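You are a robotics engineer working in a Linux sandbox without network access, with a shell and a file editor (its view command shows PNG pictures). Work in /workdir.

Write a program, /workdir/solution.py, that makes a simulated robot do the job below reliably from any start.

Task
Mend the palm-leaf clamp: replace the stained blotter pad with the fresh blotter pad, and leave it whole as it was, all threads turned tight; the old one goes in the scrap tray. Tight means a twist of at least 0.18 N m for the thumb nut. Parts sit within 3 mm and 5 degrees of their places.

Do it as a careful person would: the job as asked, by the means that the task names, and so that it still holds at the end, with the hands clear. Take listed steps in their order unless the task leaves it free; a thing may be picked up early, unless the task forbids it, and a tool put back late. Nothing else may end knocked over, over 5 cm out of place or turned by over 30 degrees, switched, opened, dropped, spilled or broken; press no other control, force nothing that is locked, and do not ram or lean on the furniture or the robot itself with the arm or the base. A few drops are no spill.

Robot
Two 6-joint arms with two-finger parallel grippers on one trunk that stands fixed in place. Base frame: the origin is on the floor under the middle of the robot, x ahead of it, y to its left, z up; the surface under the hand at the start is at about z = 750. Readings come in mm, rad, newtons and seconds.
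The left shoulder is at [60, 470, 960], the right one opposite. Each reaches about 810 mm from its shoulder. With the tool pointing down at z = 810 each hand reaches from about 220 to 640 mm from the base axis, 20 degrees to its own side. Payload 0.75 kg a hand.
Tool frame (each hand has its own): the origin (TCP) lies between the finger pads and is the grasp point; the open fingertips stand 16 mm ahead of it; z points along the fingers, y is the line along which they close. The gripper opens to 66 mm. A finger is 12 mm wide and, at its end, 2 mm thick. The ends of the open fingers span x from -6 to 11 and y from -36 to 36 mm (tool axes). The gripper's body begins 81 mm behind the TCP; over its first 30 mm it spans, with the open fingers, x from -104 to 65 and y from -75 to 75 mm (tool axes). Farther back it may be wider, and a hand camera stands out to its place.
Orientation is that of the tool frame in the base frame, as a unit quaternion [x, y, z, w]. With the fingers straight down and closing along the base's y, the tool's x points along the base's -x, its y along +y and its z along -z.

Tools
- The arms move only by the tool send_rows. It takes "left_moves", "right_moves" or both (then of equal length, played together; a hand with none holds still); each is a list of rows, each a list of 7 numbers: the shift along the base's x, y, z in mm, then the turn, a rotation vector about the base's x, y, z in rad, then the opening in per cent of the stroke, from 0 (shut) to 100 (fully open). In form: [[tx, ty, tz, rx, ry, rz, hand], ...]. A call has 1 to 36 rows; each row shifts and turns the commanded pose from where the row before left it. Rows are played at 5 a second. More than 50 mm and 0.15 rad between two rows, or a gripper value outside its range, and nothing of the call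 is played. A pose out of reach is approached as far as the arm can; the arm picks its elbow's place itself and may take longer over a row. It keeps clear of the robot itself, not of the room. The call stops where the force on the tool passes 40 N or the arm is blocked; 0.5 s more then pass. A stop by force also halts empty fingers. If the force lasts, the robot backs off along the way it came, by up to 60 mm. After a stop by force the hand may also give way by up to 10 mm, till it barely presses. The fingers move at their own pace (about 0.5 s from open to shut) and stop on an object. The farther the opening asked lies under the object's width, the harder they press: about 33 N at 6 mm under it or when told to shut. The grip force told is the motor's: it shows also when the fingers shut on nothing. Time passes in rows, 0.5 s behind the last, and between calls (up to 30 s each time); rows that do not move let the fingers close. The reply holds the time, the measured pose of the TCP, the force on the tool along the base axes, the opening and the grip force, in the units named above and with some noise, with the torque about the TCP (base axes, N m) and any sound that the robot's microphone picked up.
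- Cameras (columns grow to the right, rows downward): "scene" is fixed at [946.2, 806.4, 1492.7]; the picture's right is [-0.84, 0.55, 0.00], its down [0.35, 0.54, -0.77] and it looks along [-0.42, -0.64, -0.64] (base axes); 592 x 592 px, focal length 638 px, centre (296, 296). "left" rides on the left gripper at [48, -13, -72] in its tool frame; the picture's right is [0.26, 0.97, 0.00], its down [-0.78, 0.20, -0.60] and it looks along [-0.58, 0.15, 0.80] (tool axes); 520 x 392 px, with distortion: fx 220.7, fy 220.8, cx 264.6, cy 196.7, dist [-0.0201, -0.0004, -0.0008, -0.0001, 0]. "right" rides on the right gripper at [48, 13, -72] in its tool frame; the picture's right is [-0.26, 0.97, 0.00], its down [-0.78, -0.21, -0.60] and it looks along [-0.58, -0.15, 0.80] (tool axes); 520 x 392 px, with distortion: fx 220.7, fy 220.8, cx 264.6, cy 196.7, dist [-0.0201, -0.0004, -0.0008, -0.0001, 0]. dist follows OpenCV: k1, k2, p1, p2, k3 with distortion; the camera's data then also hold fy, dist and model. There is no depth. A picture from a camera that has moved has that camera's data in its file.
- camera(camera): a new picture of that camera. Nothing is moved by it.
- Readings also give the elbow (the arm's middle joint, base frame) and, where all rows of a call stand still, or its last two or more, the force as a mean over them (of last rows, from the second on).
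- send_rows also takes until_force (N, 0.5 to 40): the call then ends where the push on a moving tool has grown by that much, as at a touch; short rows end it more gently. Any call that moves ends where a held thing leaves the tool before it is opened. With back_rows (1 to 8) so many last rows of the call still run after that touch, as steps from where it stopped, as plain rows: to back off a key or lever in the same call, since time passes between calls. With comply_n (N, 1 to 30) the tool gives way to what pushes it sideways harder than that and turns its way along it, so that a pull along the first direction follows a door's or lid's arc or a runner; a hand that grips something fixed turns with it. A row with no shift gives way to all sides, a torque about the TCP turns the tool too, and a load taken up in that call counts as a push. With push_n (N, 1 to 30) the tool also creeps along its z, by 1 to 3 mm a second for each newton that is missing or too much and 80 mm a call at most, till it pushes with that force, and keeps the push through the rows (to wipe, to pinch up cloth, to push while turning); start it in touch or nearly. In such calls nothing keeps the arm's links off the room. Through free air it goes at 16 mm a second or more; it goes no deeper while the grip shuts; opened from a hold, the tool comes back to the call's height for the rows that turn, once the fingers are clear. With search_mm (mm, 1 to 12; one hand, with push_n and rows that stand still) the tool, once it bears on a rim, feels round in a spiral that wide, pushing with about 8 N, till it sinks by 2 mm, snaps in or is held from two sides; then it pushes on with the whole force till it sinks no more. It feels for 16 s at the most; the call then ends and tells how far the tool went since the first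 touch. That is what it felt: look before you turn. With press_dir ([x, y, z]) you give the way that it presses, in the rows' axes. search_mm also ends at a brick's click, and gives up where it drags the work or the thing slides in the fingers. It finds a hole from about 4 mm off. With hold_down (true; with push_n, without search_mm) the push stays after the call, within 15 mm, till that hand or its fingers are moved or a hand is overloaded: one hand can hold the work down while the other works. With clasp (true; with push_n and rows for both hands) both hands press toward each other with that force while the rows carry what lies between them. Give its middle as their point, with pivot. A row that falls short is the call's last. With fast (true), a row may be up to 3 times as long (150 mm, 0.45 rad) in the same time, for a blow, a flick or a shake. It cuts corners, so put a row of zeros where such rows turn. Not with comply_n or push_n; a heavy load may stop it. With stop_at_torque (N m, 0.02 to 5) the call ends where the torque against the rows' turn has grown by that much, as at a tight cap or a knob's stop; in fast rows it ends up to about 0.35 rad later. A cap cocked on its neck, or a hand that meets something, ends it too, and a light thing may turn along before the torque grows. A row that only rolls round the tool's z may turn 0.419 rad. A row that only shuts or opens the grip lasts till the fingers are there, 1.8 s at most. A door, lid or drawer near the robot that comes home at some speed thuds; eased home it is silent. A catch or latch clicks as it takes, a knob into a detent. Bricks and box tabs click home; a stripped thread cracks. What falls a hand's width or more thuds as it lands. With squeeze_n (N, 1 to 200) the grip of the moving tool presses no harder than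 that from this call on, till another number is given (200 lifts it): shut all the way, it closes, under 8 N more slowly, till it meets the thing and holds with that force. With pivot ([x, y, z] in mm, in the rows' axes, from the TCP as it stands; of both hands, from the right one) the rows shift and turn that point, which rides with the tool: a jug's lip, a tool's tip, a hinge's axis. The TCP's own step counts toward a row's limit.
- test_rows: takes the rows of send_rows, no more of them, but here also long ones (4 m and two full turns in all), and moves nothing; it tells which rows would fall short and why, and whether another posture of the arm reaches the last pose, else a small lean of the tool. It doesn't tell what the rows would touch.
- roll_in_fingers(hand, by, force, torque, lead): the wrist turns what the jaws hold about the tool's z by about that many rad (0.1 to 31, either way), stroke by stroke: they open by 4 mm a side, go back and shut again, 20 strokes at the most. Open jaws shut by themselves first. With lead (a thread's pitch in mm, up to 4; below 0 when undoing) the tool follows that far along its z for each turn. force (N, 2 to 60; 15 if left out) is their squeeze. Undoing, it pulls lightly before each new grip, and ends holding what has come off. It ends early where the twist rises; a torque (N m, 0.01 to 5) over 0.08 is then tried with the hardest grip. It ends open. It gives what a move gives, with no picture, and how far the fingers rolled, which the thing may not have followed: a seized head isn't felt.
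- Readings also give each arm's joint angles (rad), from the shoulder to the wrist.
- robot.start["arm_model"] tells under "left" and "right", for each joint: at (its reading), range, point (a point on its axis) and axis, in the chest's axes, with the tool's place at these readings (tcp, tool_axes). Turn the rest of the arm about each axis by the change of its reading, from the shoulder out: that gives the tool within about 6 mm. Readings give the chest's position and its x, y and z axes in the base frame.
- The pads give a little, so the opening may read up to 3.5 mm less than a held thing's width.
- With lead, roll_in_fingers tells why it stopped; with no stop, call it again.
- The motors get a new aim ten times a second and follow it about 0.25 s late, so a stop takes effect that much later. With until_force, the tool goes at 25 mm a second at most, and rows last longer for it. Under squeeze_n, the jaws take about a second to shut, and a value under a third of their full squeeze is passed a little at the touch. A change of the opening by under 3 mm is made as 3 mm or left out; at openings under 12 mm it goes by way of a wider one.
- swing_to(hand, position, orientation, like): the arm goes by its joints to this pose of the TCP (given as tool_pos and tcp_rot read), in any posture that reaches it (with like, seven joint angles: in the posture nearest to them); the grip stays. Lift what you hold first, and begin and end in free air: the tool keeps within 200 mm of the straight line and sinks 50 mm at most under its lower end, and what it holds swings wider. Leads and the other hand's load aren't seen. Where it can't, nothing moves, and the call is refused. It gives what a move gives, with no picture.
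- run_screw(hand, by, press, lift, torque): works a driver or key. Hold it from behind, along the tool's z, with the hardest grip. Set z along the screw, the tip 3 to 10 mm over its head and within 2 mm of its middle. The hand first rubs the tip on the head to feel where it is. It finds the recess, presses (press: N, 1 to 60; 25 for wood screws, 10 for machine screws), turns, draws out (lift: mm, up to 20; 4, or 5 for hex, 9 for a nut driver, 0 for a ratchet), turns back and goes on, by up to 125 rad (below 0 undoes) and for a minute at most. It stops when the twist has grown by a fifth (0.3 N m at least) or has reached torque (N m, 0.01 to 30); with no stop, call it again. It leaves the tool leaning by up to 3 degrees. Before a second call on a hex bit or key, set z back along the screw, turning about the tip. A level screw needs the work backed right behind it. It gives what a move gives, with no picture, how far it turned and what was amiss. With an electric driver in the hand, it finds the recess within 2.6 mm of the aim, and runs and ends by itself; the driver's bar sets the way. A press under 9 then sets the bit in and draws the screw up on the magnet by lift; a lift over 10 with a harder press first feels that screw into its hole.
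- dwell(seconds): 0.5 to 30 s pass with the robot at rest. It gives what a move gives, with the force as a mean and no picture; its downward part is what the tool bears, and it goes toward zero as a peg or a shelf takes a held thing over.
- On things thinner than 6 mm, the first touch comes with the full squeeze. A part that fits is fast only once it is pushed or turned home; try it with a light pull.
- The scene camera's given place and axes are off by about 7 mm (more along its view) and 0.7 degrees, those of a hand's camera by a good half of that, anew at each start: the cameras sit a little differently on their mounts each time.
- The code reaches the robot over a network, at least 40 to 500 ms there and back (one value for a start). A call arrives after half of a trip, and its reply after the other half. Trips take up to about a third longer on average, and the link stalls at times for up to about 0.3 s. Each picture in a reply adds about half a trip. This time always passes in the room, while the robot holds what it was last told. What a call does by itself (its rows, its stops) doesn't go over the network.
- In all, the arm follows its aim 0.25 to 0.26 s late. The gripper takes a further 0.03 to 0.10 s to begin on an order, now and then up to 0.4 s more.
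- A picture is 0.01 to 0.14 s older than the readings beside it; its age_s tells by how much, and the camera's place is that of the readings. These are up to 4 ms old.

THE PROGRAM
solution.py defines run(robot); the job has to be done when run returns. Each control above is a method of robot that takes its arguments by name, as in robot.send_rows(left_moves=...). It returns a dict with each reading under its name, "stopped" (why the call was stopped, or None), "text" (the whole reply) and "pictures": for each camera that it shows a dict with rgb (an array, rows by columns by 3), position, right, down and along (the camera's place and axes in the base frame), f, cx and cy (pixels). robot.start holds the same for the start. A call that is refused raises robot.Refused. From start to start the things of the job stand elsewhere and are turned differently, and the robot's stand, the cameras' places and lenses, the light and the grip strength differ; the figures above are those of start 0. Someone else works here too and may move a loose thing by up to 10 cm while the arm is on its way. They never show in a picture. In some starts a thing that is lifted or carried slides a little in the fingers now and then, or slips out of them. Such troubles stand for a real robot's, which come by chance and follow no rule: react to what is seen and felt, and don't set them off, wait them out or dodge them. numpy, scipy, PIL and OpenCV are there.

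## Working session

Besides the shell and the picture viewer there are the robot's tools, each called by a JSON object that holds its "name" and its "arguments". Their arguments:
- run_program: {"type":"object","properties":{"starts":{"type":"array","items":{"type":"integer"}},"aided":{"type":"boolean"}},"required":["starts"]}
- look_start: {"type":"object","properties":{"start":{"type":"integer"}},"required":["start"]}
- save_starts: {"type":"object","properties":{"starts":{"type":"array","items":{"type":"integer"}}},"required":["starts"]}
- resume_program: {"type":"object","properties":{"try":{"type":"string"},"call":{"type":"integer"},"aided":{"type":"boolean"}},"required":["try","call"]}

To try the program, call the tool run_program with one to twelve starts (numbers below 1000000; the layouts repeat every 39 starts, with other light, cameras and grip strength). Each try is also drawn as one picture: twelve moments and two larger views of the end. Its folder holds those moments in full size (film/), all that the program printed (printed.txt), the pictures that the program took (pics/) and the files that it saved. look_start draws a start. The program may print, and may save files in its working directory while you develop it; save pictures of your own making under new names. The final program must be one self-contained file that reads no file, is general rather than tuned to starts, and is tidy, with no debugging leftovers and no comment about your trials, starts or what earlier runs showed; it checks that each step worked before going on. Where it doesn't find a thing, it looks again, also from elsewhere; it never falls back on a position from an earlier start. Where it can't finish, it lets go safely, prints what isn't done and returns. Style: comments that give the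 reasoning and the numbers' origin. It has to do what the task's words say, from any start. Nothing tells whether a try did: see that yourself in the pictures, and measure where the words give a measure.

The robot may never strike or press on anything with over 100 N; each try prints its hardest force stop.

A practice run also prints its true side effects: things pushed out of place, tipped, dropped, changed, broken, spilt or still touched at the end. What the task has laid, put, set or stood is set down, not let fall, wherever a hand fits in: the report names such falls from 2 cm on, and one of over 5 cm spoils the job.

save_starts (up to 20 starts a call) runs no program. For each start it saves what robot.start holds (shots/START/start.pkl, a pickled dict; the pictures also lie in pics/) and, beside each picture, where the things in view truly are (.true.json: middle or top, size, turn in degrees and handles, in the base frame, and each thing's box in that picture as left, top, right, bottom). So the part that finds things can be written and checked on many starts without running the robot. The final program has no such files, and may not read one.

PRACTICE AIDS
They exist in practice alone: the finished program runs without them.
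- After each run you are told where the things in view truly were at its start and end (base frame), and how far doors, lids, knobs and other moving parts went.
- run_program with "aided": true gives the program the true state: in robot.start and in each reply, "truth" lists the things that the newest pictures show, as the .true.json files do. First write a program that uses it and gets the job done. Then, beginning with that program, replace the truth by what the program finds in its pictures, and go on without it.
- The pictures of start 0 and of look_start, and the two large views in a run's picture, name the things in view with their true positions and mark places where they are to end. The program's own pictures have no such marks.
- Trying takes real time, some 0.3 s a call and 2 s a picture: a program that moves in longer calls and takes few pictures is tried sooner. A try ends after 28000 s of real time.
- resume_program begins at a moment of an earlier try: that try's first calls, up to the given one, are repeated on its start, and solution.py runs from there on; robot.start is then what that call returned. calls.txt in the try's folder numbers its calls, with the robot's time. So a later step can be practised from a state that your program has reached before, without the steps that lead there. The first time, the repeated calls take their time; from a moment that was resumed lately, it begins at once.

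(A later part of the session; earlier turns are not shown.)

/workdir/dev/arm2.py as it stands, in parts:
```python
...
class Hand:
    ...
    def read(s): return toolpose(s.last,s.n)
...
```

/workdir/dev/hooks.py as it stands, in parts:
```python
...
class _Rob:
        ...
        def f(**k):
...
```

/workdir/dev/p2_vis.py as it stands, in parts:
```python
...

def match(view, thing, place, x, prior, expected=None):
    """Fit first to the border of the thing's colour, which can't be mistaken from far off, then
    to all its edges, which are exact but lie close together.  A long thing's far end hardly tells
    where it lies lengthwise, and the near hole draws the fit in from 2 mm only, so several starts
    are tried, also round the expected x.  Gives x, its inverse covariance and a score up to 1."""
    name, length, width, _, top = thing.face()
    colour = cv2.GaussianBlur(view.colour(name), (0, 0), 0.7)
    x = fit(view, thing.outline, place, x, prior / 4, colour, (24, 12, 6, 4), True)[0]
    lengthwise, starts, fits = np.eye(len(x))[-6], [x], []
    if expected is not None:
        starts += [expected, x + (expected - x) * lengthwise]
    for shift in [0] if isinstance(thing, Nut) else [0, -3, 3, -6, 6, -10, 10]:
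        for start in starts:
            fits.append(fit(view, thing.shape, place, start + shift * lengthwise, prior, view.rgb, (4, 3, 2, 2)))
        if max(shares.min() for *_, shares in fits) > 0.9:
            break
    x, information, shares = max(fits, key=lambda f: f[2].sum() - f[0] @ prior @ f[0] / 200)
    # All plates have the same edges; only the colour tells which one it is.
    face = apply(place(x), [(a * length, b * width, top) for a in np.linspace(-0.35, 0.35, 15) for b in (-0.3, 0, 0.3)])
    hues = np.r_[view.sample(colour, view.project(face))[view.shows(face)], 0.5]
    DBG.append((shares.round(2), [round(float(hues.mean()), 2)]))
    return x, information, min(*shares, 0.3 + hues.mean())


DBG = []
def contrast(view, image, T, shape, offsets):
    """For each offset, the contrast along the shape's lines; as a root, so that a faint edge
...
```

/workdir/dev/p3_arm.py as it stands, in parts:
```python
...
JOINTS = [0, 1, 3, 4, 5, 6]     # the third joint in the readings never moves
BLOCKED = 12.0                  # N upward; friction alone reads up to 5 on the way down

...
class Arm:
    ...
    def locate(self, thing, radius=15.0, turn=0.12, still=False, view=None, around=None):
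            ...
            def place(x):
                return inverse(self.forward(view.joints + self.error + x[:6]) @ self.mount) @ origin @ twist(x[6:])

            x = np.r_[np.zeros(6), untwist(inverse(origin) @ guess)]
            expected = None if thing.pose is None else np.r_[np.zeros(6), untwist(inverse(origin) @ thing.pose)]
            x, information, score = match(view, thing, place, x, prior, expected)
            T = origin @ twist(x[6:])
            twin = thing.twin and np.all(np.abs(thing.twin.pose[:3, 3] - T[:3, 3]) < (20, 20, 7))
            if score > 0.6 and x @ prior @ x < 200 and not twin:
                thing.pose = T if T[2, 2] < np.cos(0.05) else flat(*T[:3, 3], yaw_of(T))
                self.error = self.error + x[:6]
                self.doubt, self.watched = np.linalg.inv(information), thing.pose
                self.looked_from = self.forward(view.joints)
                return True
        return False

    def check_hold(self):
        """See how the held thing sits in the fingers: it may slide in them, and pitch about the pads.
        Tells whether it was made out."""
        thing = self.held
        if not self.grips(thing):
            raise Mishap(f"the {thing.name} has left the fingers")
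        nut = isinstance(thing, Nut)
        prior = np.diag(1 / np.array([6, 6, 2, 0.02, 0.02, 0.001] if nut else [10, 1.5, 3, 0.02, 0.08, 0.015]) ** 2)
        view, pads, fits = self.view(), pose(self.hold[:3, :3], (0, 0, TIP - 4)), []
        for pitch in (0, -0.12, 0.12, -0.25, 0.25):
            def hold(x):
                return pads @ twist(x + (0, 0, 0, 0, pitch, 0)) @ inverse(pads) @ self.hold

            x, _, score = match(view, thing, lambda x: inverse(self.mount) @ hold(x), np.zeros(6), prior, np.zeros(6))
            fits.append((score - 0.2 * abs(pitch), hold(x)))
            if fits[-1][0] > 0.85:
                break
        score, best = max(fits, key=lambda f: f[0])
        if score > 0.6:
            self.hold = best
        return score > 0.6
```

View /workdir/v/a.png

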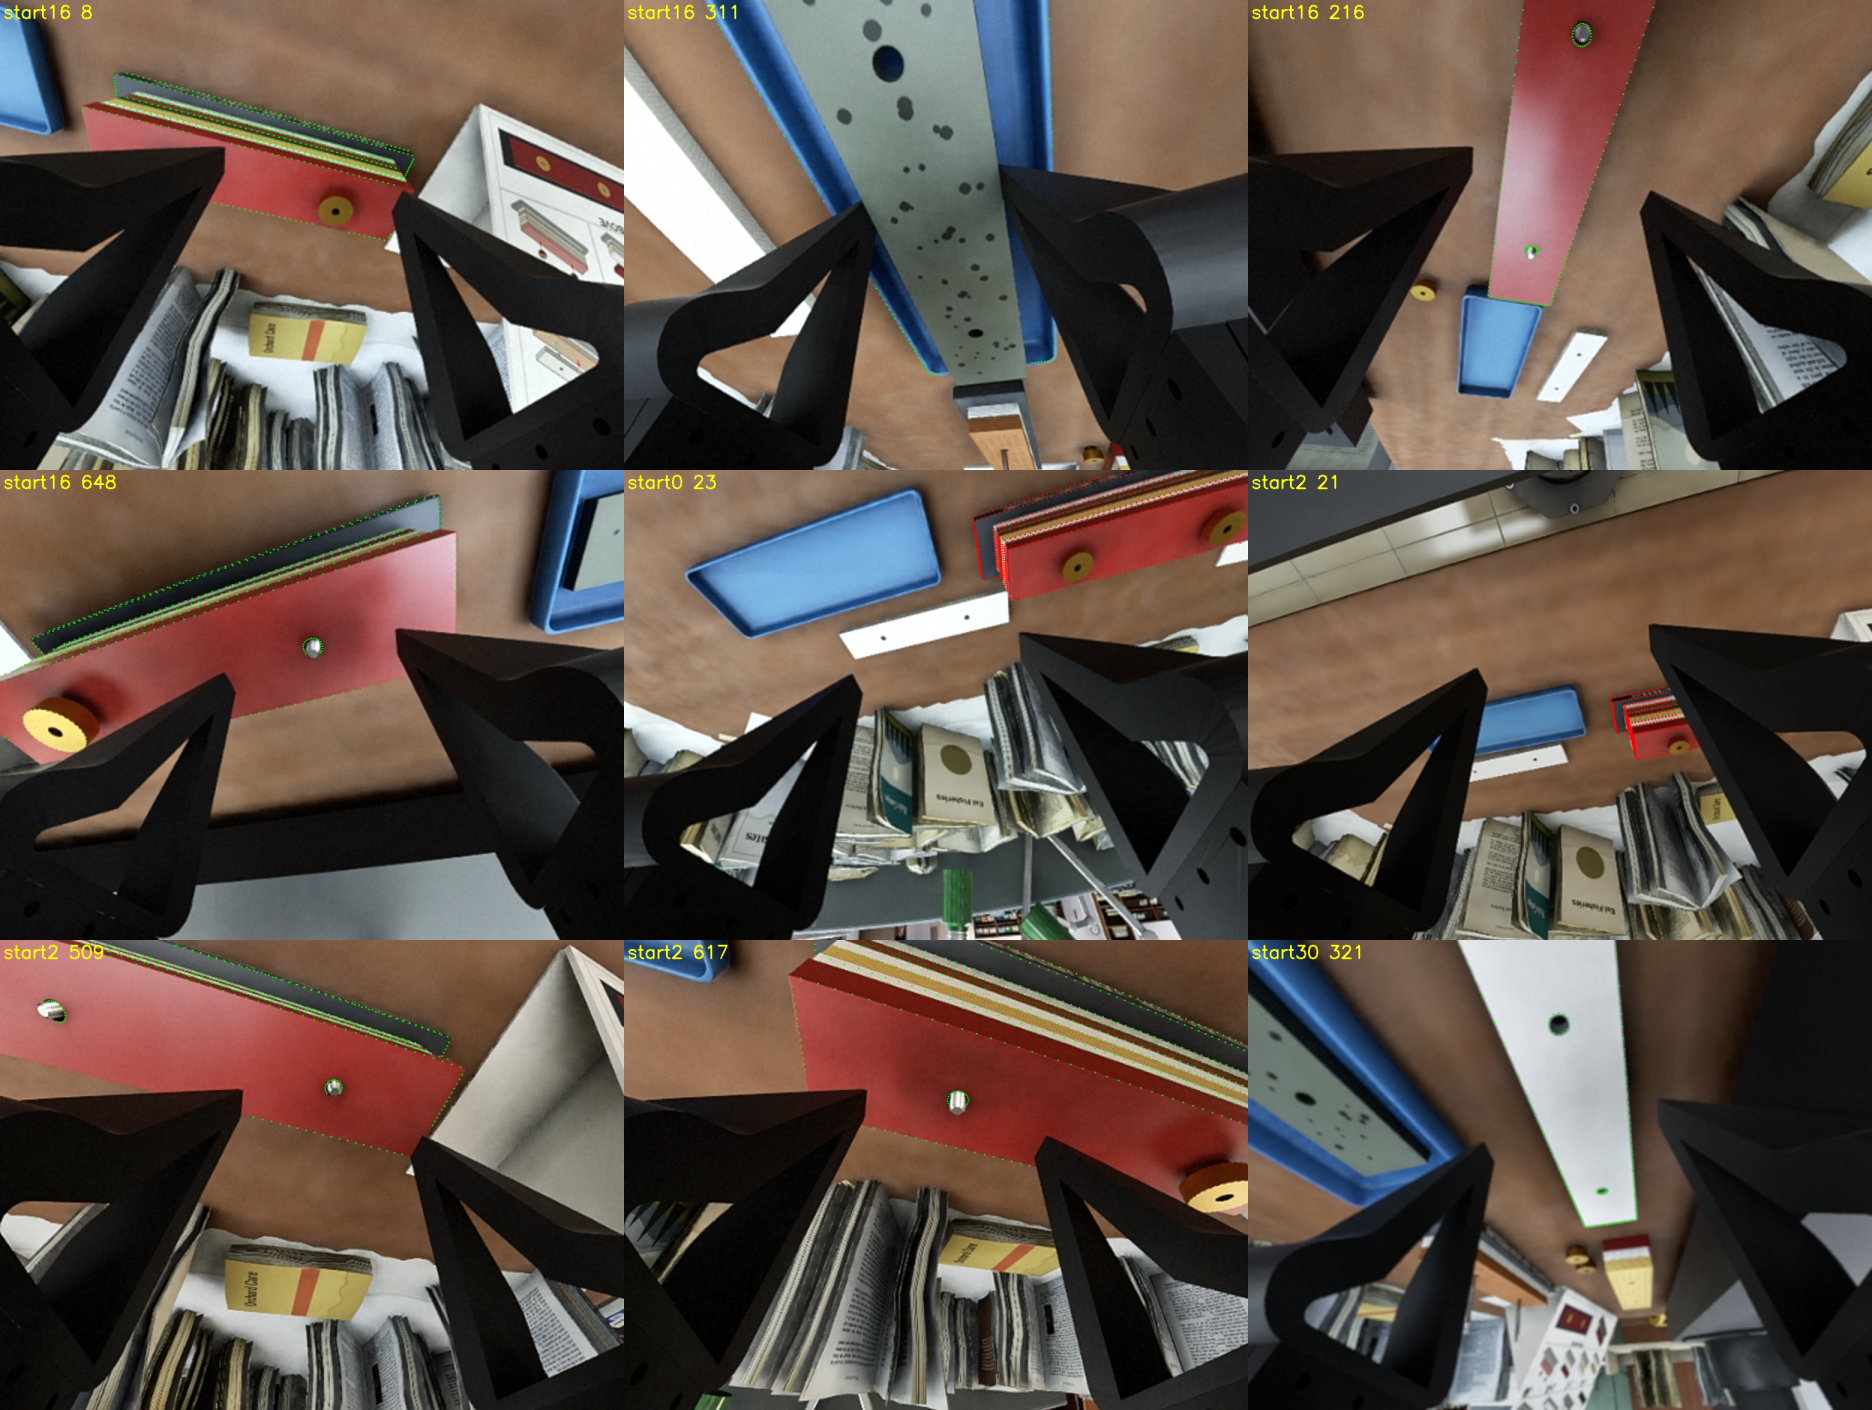

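```bash
cd /workdir && python - <<'E'
p='/workdir/dev/p2_vis.py'; s=open(p).read()
s=s.replace('''    DBG.append((shares.round(2), [round(float(hues.mean()), 2)]))
    return x, information, min(*shares, 0.3 + hues.mean())


DBG = []
''','''    return x, information, min(shares.mean(), 0.4 + hues.mean())


''')
s=s.replace("    x, information, shares = max(fits, key=lambda f: f[2].sum() - f[0] @ prior @ f[0] / 200)","    x, information, shares = max(fits, key=lambda f: f[2].mean() - f[0] @ prior @ f[0] / 400)")
s=s.replace('''def match(view, thing''','''def match(view, thing''')
open(p,'w').write(s)
p='/workdir/dev/p3_arm.py'; s=open(p).read()
s=s.replace("if score > 0.6 and x @ prior @ x < 200 and not twin:","if score > MATCHED and x @ prior @ x < 200 and not twin:")
s=s.replace('''        if score > 0.6:
            self.hold = best
        return score > 0.6''','''        if score > MATCHED:
            self.hold = best
        return score > MATCHED''')
s=s.replace("if fits[-1][0] > 0.85:","if fits[-1][0] > 0.88:")
s=s.replace('''BLOCKED = 12.0 ''','''MATCHED = 0.72                  # the score of a true fit; one that has slid along a plate gets about 0.6
BLOCKED = 12.0 ''')
open(p,'w').write(s)
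E
grep -n "" runs/025_start30/dbg.txt | tail -75 | cut -c1-210
```

```text
564:#543 t=891.3 take_plate ['left', 'board']
565:     #544 move l [234. 280. 832.] miss [-8.   9.4 32. ] [ 3.5  3.7 -1. ] F [1.3, -1.0, 3.3] r 267
566:  #545 see l board   [(140, 1.0, 0)] OK [234.2 260.1 750. ] 90.1 true [240.0, 265.0, 758.0] -90.0 0 err [ 0.4   0.36 -0.72  0.13  1.99  0.63] 0.1s
567:     #546 down l [234. 280. 787.] miss [-15.1  21.3  41.6] [ 3.8  3.2 -0.6] F [0.7, 0.4, 1.5] r 259
568:     #547 down l [234. 280. 787.] miss [-14.6  18.4  41.6] [ 3.7  3.  -0.3] F [0.1, -0.3, 1.4] r 259
569:     #548 down l [234. 280. 787.] miss [-15.6  18.9  41.5] [ 3.7  3.3 -0.1] F [-3.3, 3.0, -0.6] r 259
570:     #549 down l [234. 280. 787.] miss [-15.7  18.5  41.2] [ 3.6  3.3 -0. ] F [-4.4, 4.0, 1.0] r 259
571:     #550 down l [234. 280. 787.] miss [-15.3  18.   41.1] [ 3.5  3.  -0.4] F [-3.4, 3.2, 1.2] r 259
572:  #551 see l board   [(142, 1.0, 0)] OK [234.7 260.  750. ] 90.2 true [240.0, 265.0, 758.0] -90.0 0 err [ 0.41  0.32 -0.74  0.11  1.98  0.65] 0.1s
573:     #552 move l [235. 280. 832.] miss [-8.7  5.9 28.6] [ 3.6  3.9 -0. ] F [-3.8, 3.5, 1.7] r 268
574:  #553 see l board   [(138, 1.0, 0)] OK [234.4 259.8 750. ] 90.1 true [240.0, 265.0, 758.0] -90.0 0 err [ 0.41  0.32 -0.73  0.1   1.99  0.66] 0.1s
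575:     #554 down l [234. 280. 787.] miss [-14.8  17.4  41.4] [ 3.5  3.1 -0.1] F [2.7, -2.5, 1.6] r 259
576:     #555 down l [234. 280. 787.] miss [-15.1  18.7  40.9] [ 3.7  3.  -0. ] F [-3.5, 3.0, 0.7] r 259
577:     #556 down l [234. 280. 787.] miss [-15.1  18.1  40. ] [ 3.6  3.2 -0.1] F [-3.1, 3.0, 1.3] r 259
578:     #557 down l [234. 280. 787.] miss [-14.7  17.9  40.4] [ 3.6  3.2 -0.3] F [-3.1, 3.7, 1.3] r 259
579:     #558 down l [234. 280. 787.] miss [-15.4  18.3  40. ] [ 3.7  3.2 -0. ] F [-0.8, 0.7, 1.1] r 259
580:  #559 see l board   [(189, 1.0, 0)] OK [234.9 259.8 750. ] 90.1 true [240.0, 265.0, 758.0] -90.0 0 err [ 0.41  0.32 -0.73  0.1   1.98  0.67] 0.1s
581:     #560 move l [235. 280. 832.] miss [-7.7  4.9 27. ] [ 3.8  4.1 -0.5] F [-4.6, 4.0, 1.8] r 268
582:  #561 see l board   [(138, 1.0, 0)] OK [234.3 260.1 750. ] 90.1 true [240.0, 265.0, 758.0] -90.0 0 err [ 0.41  0.32 -0.73  0.09  1.99  0.67] 0.1s
583:     #562 down l [234. 280. 787.] miss [-14.6  17.9  40.2] [ 3.6  3.1 -0.3] F [-2.8, 3.2, 1.9] r 259
584:     #563 down l [234. 280. 787.] miss [-15.2  18.1  40. ] [ 3.7  3.2 -0.3] F [-1.0, 0.2, -0.1] r 259
585:     #564 down l [234. 280. 787.] miss [-15.3  18.1  39.6] [ 3.7  3.2 -0.3] F [-0.7, 0.4, 1.6] r 259
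586:     #565 down l [234. 280. 787.] miss [-14.9  17.1  40.6] [ 3.6  3.3 -0.3] F [-1.3, 1.5, 1.1] r 259
587:     #566 down l [234. 280. 787.] miss [-15.4  18.5  39.9] [ 4.   3.3 -0.3] F [1.8, -1.8, -3.0] r 259
588:  #567 see l board   [(190, 1.0, 0)] OK [234.9 260.2 750. ] 90.2 true [240.0, 265.0, 758.0] -90.0 0 err [ 0.41  0.31 -0.73  0.09  1.98  0.67] 0.1s
589:     #568 move l [235. 280. 832.] miss [-9.4  4.2 26.4] [ 3.8  4.2 -0.1] F [-3.5, 3.6, 1.6] r 268
590:  #569 see l board   [(138, 1.0, 0)] OK [234.4 260.  750. ] 90.1 true [240.0, 265.0, 758.0] -90.0 0 err [ 0.41  0.31 -0.74  0.08  1.98  0.68] 0.1s
591:!!! #569 Trying again: the hand doesn't come to rest over the board.
592:#569 t=941.5 recover []
593:#569 t=941.5 empty_hands []
594:     #572 move l [226. 284. 919.] miss [ 13.7 -30.6   6.5] [ 1.9  4.2 -0.4] F [-2.3, 2.8, -2.0] r 311
595:#572 t=945.6 sight_posts ['left']
596:     #573 move l [400. 181. 901.] miss [ -8.2 -32.6 -68.6] [ 1.5  5.6 -1.4] F [3.9, -2.1, 2.1] r 468
597:  #574 see l clamp   [(117, 0.91, 0)] OK [397.3 160.4 750. ] 89.9 true [406.0, 166.0, 797.0] -90.0 0 err [ 0.42  0.35 -0.75  0.08  1.99  0.68] 0.4s
598:     posts [ 0.   -0.55  0.48] [397.9 160.4] 90.36
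599:     #575 move l [398. 180. 901.] miss [ -4.3 -33.3 -67.3] [ 1.4  5.6 -1.7] F [9.4, -8.6, -3.3] r 466
600:  #576 see l clamp   [(111, 0.9, 0)] OK [397.2 162.2 750. ] 89.9 true [406.0, 166.0, 797.0] -90.0 0 err [ 0.43  0.36 -0.75  0.09  1.98  0.68] 0.4s
601:     posts [ 0.   -0.4   0.35] [397.6 162.2] 90.22
602:     #577 move l [397. 182. 901.] miss [ -2.2 -29.6 -66.1] [ 1.6  5.4 -1.5] F [8.8, -8.2, -2.8] r 465
603:  #578 see l clamp   [(148, 0.99, 0)] OK [397.4 162.2 750. ] 89.9 true [406.0, 166.0, 797.0] -91.0 0 err [ 0.42  0.37 -0.75  0.11  1.99  0.68] 0.1s
604:     posts [ 0.   -0.4   0.35] [397.8 162.2] 90.22
605:#578 t=954.0 take_plate ['left', 'board']
606:     #579 move l [234. 280. 832.] miss [-5.5  8.1 29.7] [ 3.6  3.9 -1. ] F [0.5, 0.3, 3.6] r 267
607:  #580 see l board   [(139, 1.0, 0)] OK [234.7 259.5 750. ] 90.1 true [240.0, 265.0, 758.0] -90.0 0 err [ 0.42  0.37 -0.79  0.1   2.    0.68] 0.1s
608:     #581 down l [235. 280. 787.] miss [-15.1  22.1  41.7] [ 3.9  3.4 -0.6] F [0.4, 0.0, 0.9] r 260
609:     #582 down l [235. 280. 787.] miss [-15.9  20.3  40.8] [ 3.9  3.4 -0.6] F [1.3, -1.1, 3.2] r 260
610:     #583 down l [235. 280. 787.] miss [-14.6  19.3  41.2] [ 4.   3.4 -0.1] F [-0.4, -1.0, 1.2] r 260
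611:     #584 down l [235. 280. 787.] miss [-15.7  20.4  40.7] [ 4.3  3.6 -0.1] F [0.8, -0.7, -0.2] r 260
612:     #585 down l [235. 280. 787.] miss [-15.3  20.1  40.8] [ 4.3  3.6 -0.1] F [-2.5, 2.1, -1.0] r 260
613:  #586 see l board   [(143, 1.0, 0)] OK [235.2 259.8 750. ] 90.2 true [240.0, 265.0, 758.0] -90.0 0 err [ 0.43  0.36 -0.8   0.09  1.99  0.7 ] 0.1s
614:     #587 move l [235. 280. 832.] miss [-9.7  4.7 27.1] [ 4.   4.5 -0.1] F [-3.8, 2.5, 2.2] r 268
615:  #588 see l board   [(138, 1.0, 0)] OK [234.4 259.7 750. ] 90.1 true [240.0, 265.0, 758.0] -90.0 0 err [ 0.43  0.36 -0.78  0.08  1.99  0.72] 0.1s
616:     #589 down l [234. 280. 787.] miss [-15.7  19.4  42. ] [ 4.1  3.8 -0.5] F [-2.2, 1.5, 1.0] r 259
617:     #590 down l [234. 280. 787.] miss [-15.1  18.9  41.8] [ 4.2  3.7 -0.2] F [1.5, -1.1, 0.4] r 259
618:     #591 down l [234. 280. 787.] miss [-16.3  20.8  41.2] [ 4.6  3.8 -0.2] F [1.0, -1.0, -0.1] r 259
619:     #592 down l [234. 280. 787.] miss [-16.7  19.8  42.5] [ 4.8  3.9 -0.2] F [-0.2, 1.3, 0.4] r 259
620:     #593 down l [234. 280. 787.] miss [-17.1  21.   42.2] [ 4.8  4.1 -0.2] F [-1.1, 0.4, -1.0] r 259
621:  #594 see l board   [(197, 1.0, 0)] OK [234.9 260.1 750. ] 90.2 true [240.0, 265.0, 758.0] -90.0 0 err [ 0.43  0.36 -0.78  0.09  1.98  0.71] 0.1s
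622:     #595 move l [235. 280. 832.] miss [-10.3   5.5  26.2] [ 4.5  4.9 -0.1] F [-4.4, 4.1, 1.1] r 268
623:  #596 see l board   [(139, 1.0, 0)] OK [234.7 259.9 750. ] 90.1 true [240.0, 265.0, 758.0] -90.0 0 err [ 0.43  0.36 -0.78  0.08  1.99  0.72] 0.1s
624:     #597 down l [235. 280. 787.] miss [-16.7  20.5  43.9] [ 4.4  4.  -0.6] F [1.8, -1.8, 0.4] r 259
625:     #598 down l [235. 280. 787.] miss [-16.4  19.5  44.1] [ 4.6  4.1 -0.3] F [3.5, -1.7, 0.8] r 259
626:     #599 down l [235. 280. 787.] miss [-18.1  21.8  44. ] [ 5.   4.6 -0.5] F [1.4, -0.8, -2.1] r 259
627:     #600 down l [235. 280. 787.] miss [-19.4  24.3  43.8] [ 5.5  4.8 -0.3] F [-0.2, 1.9, -4.1] r 259
628:     #601 down l [235. 280. 787.] miss [-19.3  24.2  44.3] [ 5.3  5.1 -0.7] F [2.6, -1.8, -3.1] r 259
629:  #602 see l board   [(204, 1.0, 0)] OK [235.2 260.  750. ] 90.1 true [240.0, 265.0, 758.0] -90.0 0 err [ 0.43  0.36 -0.78  0.08  1.98  0.71] 0.1s
630:     #603 move l [235. 280. 832.] miss [-11.6   7.2  28.5] [ 4.8  5.6 -1.3] F [-3.2, 3.6, 0.7] r 268
631:  #604 see l board   [(140, 1.0, 0)] OK [235.  259.7 750. ] 90.1 true [240.0, 265.0, 758.0] -90.0 0 err [ 0.43  0.36 -0.8   0.08  1.98  0.71] 0.1s
632:!!! #604 Trying again: the hand doesn't come to rest over the board.
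633:!!! #604 Giving up: 6 tries weren't enough.  Not done: put the board on; screw the left nut tight; screw the right nut tight; look the clamp over.
634:#604 t=1003.5 give_up []
635:#604 t=1003.5 empty_hands []
636:     #607 move l [224. 287. 921.] miss [ 15.  -34.1   2. ] [ 2.9  5.4 -0.9] F [-4.4, 3.4, -1.0] r 314
637:     #608 move l [230. 330. 990.] miss [ 46.7 -75.1  -3.6] [ 1.8  7.1 -2.5] F [5.5, -5.1, 1.4] r 318
638:END 1010.6 31.539937403
```

```bash
cd /workdir && grep -n "" runs/025_start16/dbg.txt | sed -n 366,420p | cut -c1-230
```

```text
366:     #356 down l [256. -26. 771.] miss [-1.3  1.3 -0.2] [0.2 0.1 0.1] F [-3.5, 9.5, 0.6] r 533
367:     #357 grip fresh pad gap 49.0 force 29.0 moved [ 0.1 -0.2 -0. ]
368:     #358 move* l [255. -25. 802.] miss [-0.7  1.1 -5.4] [ 0.3  0.  -0. ] F [2.3, -4.0, -6.0] r 534
369:  #359 hold fresh pad [(115, 1.0, 0)] OK gap 49.0 moved [-0.9 -0.   0.3] [0.1 0.3 0.4] at [254.1 -45.7 780.9] tilt [ 0.2 -0. ] true [249.0, -44.0, 781.0] -90.0 0
370:#359 t=577.4 put_on_posts ['left', 'fresh pad']
371:     #360 move l [414.  38. 878.] miss [ 2.8  1.9 -0.6] [ 0.3 -0.   0.1] F [-10.4, 12.5, -2.4] r 572
372:  #361 hold fresh pad [(115, 1.0, 0)] OK gap 49.0 moved [-0.  0. -0.] [ 0.  0. -0.] at [417.1  18.  862.3] tilt [-0.  -0.3] true [412.0, 20.0, 862.0] -90.0 0
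373:     #362 down l [414.  38. 868.] miss [-0.2 -1.  -0.5] [ 0.2 -0.1  0.1] F [1.1, -0.7, 0.4] r 570
374:     #363 down l [414.  38. 868.] miss [-1.5  1.7 -3.2] [0.3 0.3 0.1] F [-3.1, 2.8, -0.6] r 570
375:     #364 down l [414.  38. 868.] miss [-0.7 -0.4  1. ] [-0.3 -0.1 -0.4] F [4.9, -4.5, 0.6] r 570
376:     #365 down* l [414.  38. 857.] miss [ 1.  -1.4  1.5] [-0.2 -0.2  0. ] F [-3.7, 5.3, -0.3] r 568
377:  #366 hold fresh pad [(115, 1.0, 0)] OK gap 49.0 moved [-0. -0.  0.] [ 0. -0.  0.] at [415.3  14.6 843.6] tilt [-0.1  0.2] true [410.0, 17.0, 843.0] -90.0 0
378:     #367 move* l [414.  38. 844.] miss [ 1.4 -2.  10.1] [-0.6 -0.6 -0. ] F [2.7, -3.8, 15.3] r 566
379:  #368 hold fresh pad [(115, 1.0, 0)] OK gap 49.0 moved [ 0.1  0.  -0.2] [ 0.1 -0.6  0. ] at [415.8  14.  838.9] tilt [-0.5 -0. ] true [410.0, 16.0, 839.0] -90.0 1
380:     #369 move* l [414.  38. 839.] miss [ 1.4 -2.  15. ] [-0.9 -0.8  0. ] F [0.6, -0.3, 19.4] r 563
381:  #370 hold fresh pad [(116, 1.0, 0)] OK gap 49.0 moved [ 0.1 -0.  -0.3] [-0.1 -0.8 -0. ] at [415.9  13.8 838.9] tilt [-0.9  0.1] true [411.0, 16.0, 839.0] -90.0 1
382:     #371 move* l [414.  38. 839.] miss [ 1.5 -2.1 14.8] [-0.7 -0.7 -0.2] F [0.5, -0.1, 20.5] r 561
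383:  #372 hold fresh pad [(116, 1.0, 0)] OK gap 49.0 moved [ 0.1  0.  -0.2] [-0.  -0.6  0. ] at [415.9  13.8 838.9] tilt [-0.7  0. ] true [411.0, 16.0, 839.0] -90.0 1
384:     #373 move* l [414.  38. 839.] miss [ 1.5 -2.1 14.9] [-0.8 -0.6 -0.1] F [-0.3, 0.1, 20.0] r 559
385:  #374 hold fresh pad [(116, 1.0, 0)] OK gap 49.0 moved [ 0.2  0.  -0.2] [ 0.1 -0.8 -0. ] at [415.9  13.9 838.9] tilt [-0.5 -0. ] true [411.0, 16.0, 839.0] -90.0 1
386:     #375 move* l [414.  39. 839.] miss [ 1.5 -2.1 14.9] [-1.1 -0.8 -0.1] F [-2.0, 1.7, 19.6] r 557
387:  #376 hold fresh pad [(116, 1.0, 0)] OK gap 49.0 moved [ 0.1 -0.  -0.3] [-0.1 -1.   0. ] at [416.   13.7 839. ] tilt [-0.9  0.1] true [411.0, 16.0, 839.0] -90.0 1
388:     #377 move* l [414.  39. 839.] miss [ 1.5 -1.8 14.8] [-0.9 -0.8 -0.1] F [-1.2, 2.0, 17.4] r 554
389:  #378 hold fresh pad [(116, 1.0, 0)] OK gap 49.0 moved [ 0.1 -0.  -0.3] [ 0.1 -0.9  0. ] at [416.   14.1 839. ] tilt [-0.7  0. ] true [411.0, 16.0, 839.0] -90.0 1
390:     #379 move* l [414.  39. 839.] miss [ 1.6 -1.9 14.9] [-1.3 -0.7 -0.1] F [-4.6, 5.2, 17.1] r 551
391:  #380 hold fresh pad [(116, 1.0, 0)] OK gap 49.0 moved [ 0.2  0.  -0.4] [-0.  -1.2  0. ] at [416.   13.9 839. ] tilt [-0.7  0.1] true [411.0, 16.0, 839.0] -90.0 1
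392:     #383 move l [416.  37. 899.] miss [-0.3 -0.1 -3.4] [ 0.2  0.4 -0.3] F [1.6, -0.4, -5.2] r 560
393:  #384 see l clamp   [(66, 0.3, 0), (51, 0.16, 0)] FAIL [414.3  16.1 750. ] 90.0 true [409.0, 17.0, 797.0] -90.0 0 err [-0.2   0.33 -0.65  0.68 -0.7  -0.03] 0.9s
394:!!! #384 Trying again: the fresh pad isn't seen in its place.
395:#384 t=607.1 recover []
396:#384 t=607.1 empty_hands []
397:     #387 move l [416.  37. 957.] miss [-0.   1.5 -2.1] [ 0.2 -0.2 -0.1] F [-2.1, 3.2, -4.5] r 578
398:#387 t=611.8 find_again ['fresh pad']
399:  #388 see l fresh pad  askew [(73, 0.68, 0), (56, 0.43, 0), (45, 0.36, 21), (117, 0.74, 18)] OK [411.8  14.8 846.5] 90.5 true [411.0, 16.0, 839.0] -90.0 0 err [-0.06  0.36 -0.68  0.68 -0.7  -0.02] 1.6s
400:   TRUTH [('blotter pad', [408.0, 17.0, 770.0], -90.0, 0), ('dark leaf bundle', [408.0, 17.0, 781.0], -90.0, 0), ('fresh blotter pad', [411.0, 16.0, 839.0], -90.0, 0), ('pale leaf bundle', [246.0, 231.0, 782.0], -90.0, 0), ('b
401:#388 t=611.8 take_plate ['left', 'fresh pad']
402:     #389 move l [403.  48. 918.] miss [ 1.5 -0.8  5.4] [-0.6 -0.6 -0. ] F [-6.1, 6.4, 0.3] r 596
403:  #390 see l fresh pad  askew [(112, 0.75, 12)] OK [413.7  14.  836.5] 89.9 true [411.0, 16.0, 839.0] -90.0 0 err [-0.01  0.37 -0.67  0.68 -0.71 -0.03] 0.4s
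404:     #391 move l [414.  34. 913.] miss [ 0.3 -1.7 -3.4] [ 0.2 -0.   0. ] F [14.0, -17.6, 0.6] r 581
405:  #392 see l fresh pad  askew [(125, 0.65, 11), (125, 0.77, 5)] OK [414.2  13.7 833.6] 89.7 true [411.0, 16.0, 839.0] -90.0 0 err [-0.02  0.39 -0.68  0.67 -0.71 -0.02] 0.1s
406:     #393 down l [414.  34. 865.] miss [ 0.9 -0.3  1.5] [ 0.   0.1 -0.1] F [-1.1, 0.9, 0.8] r 571
407:     #394 down l [414.  34. 865.] miss [-1.  -0.8  1.2] [-0.2 -0.1  0.1] F [-2.0, 1.4, -0.6] r 571
408:     #395 down l [414.  34. 865.] miss [-0.8 -1.  -1.4] [-0.1 -0.   0.1] F [5.1, -7.3, 1.3] r 571
409:     #396 down l [414.  34. 865.] miss [0.4 1.1 1.2] [ 0.2 -0.   0.1] F [-8.9, 11.4, -1.5] r 571
410:     #397 down l [414.  34. 865.] miss [ 0.4 -0.1  1.8] [-0.1 -0.2 -0.1] F [-4.1, 4.5, -0.5] r 571
411:  #398 see l fresh pad  askew [(125, 0.77, 11)] OK [413.6  13.1 833.5] 89.6 true [411.0, 16.0, 839.0] -90.0 0 err [ 0.06  0.41 -0.66  0.68 -0.71 -0.02] 0.1s
412:     #399 down l [414.  33. 854.] miss [-0.7 -1.6 -2.2] [0.  0.1 0.1] F [5.4, -6.9, 1.1] r 569
413:     #400 down l [414.  33. 854.] miss [-1.5  0.5  0. ] [ 0.   0.1 -0.2] F [-4.0, 4.7, 0.3] r 569
414:     #401 grip fresh pad gap 49.0 force 29.0 moved [ 0.9 -0.9 -0.2]
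415:     #402 move* l [413.  33. 879.] miss [-0.8  1.1 -6.7] [0.6 0.4 0.1] F [0.8, -0.4, -5.6] r 573
416:  #403 hold fresh pad [(116, 1.0, 0)] OK gap 49.0 moved [-0.7  0.  -0.1] [0.5 0.  0. ] at [412.   13.7 856.1] tilt [ 0.9 -0.5] true [409.0, 17.0, 857.0] -90.0 1
417:#403 t=641.0 set_down ['left']
418:     #404 move l [255. -25. 798.] miss [-0.6 -2.9  2.5] [-0.1  0.  -0.2] F [1.7, -1.6, 2.8] r 532
419:  #405 hold fresh pad [(116, 1.0, 0)] OK gap 49.0 moved [0.  0.  0.1] [ 0.2 -0.   0. ] at [254.3 -47.9 784.6] tilt [0.3 0.1] true [252.0, -45.0, 784.0] -90.0 0
420:     #406 down l [255. -25. 782.] miss [-0.7  2.3 -1.7] [0.2 0.1 0. ] F [-2.9, 9.5, 1.1] r 530
```

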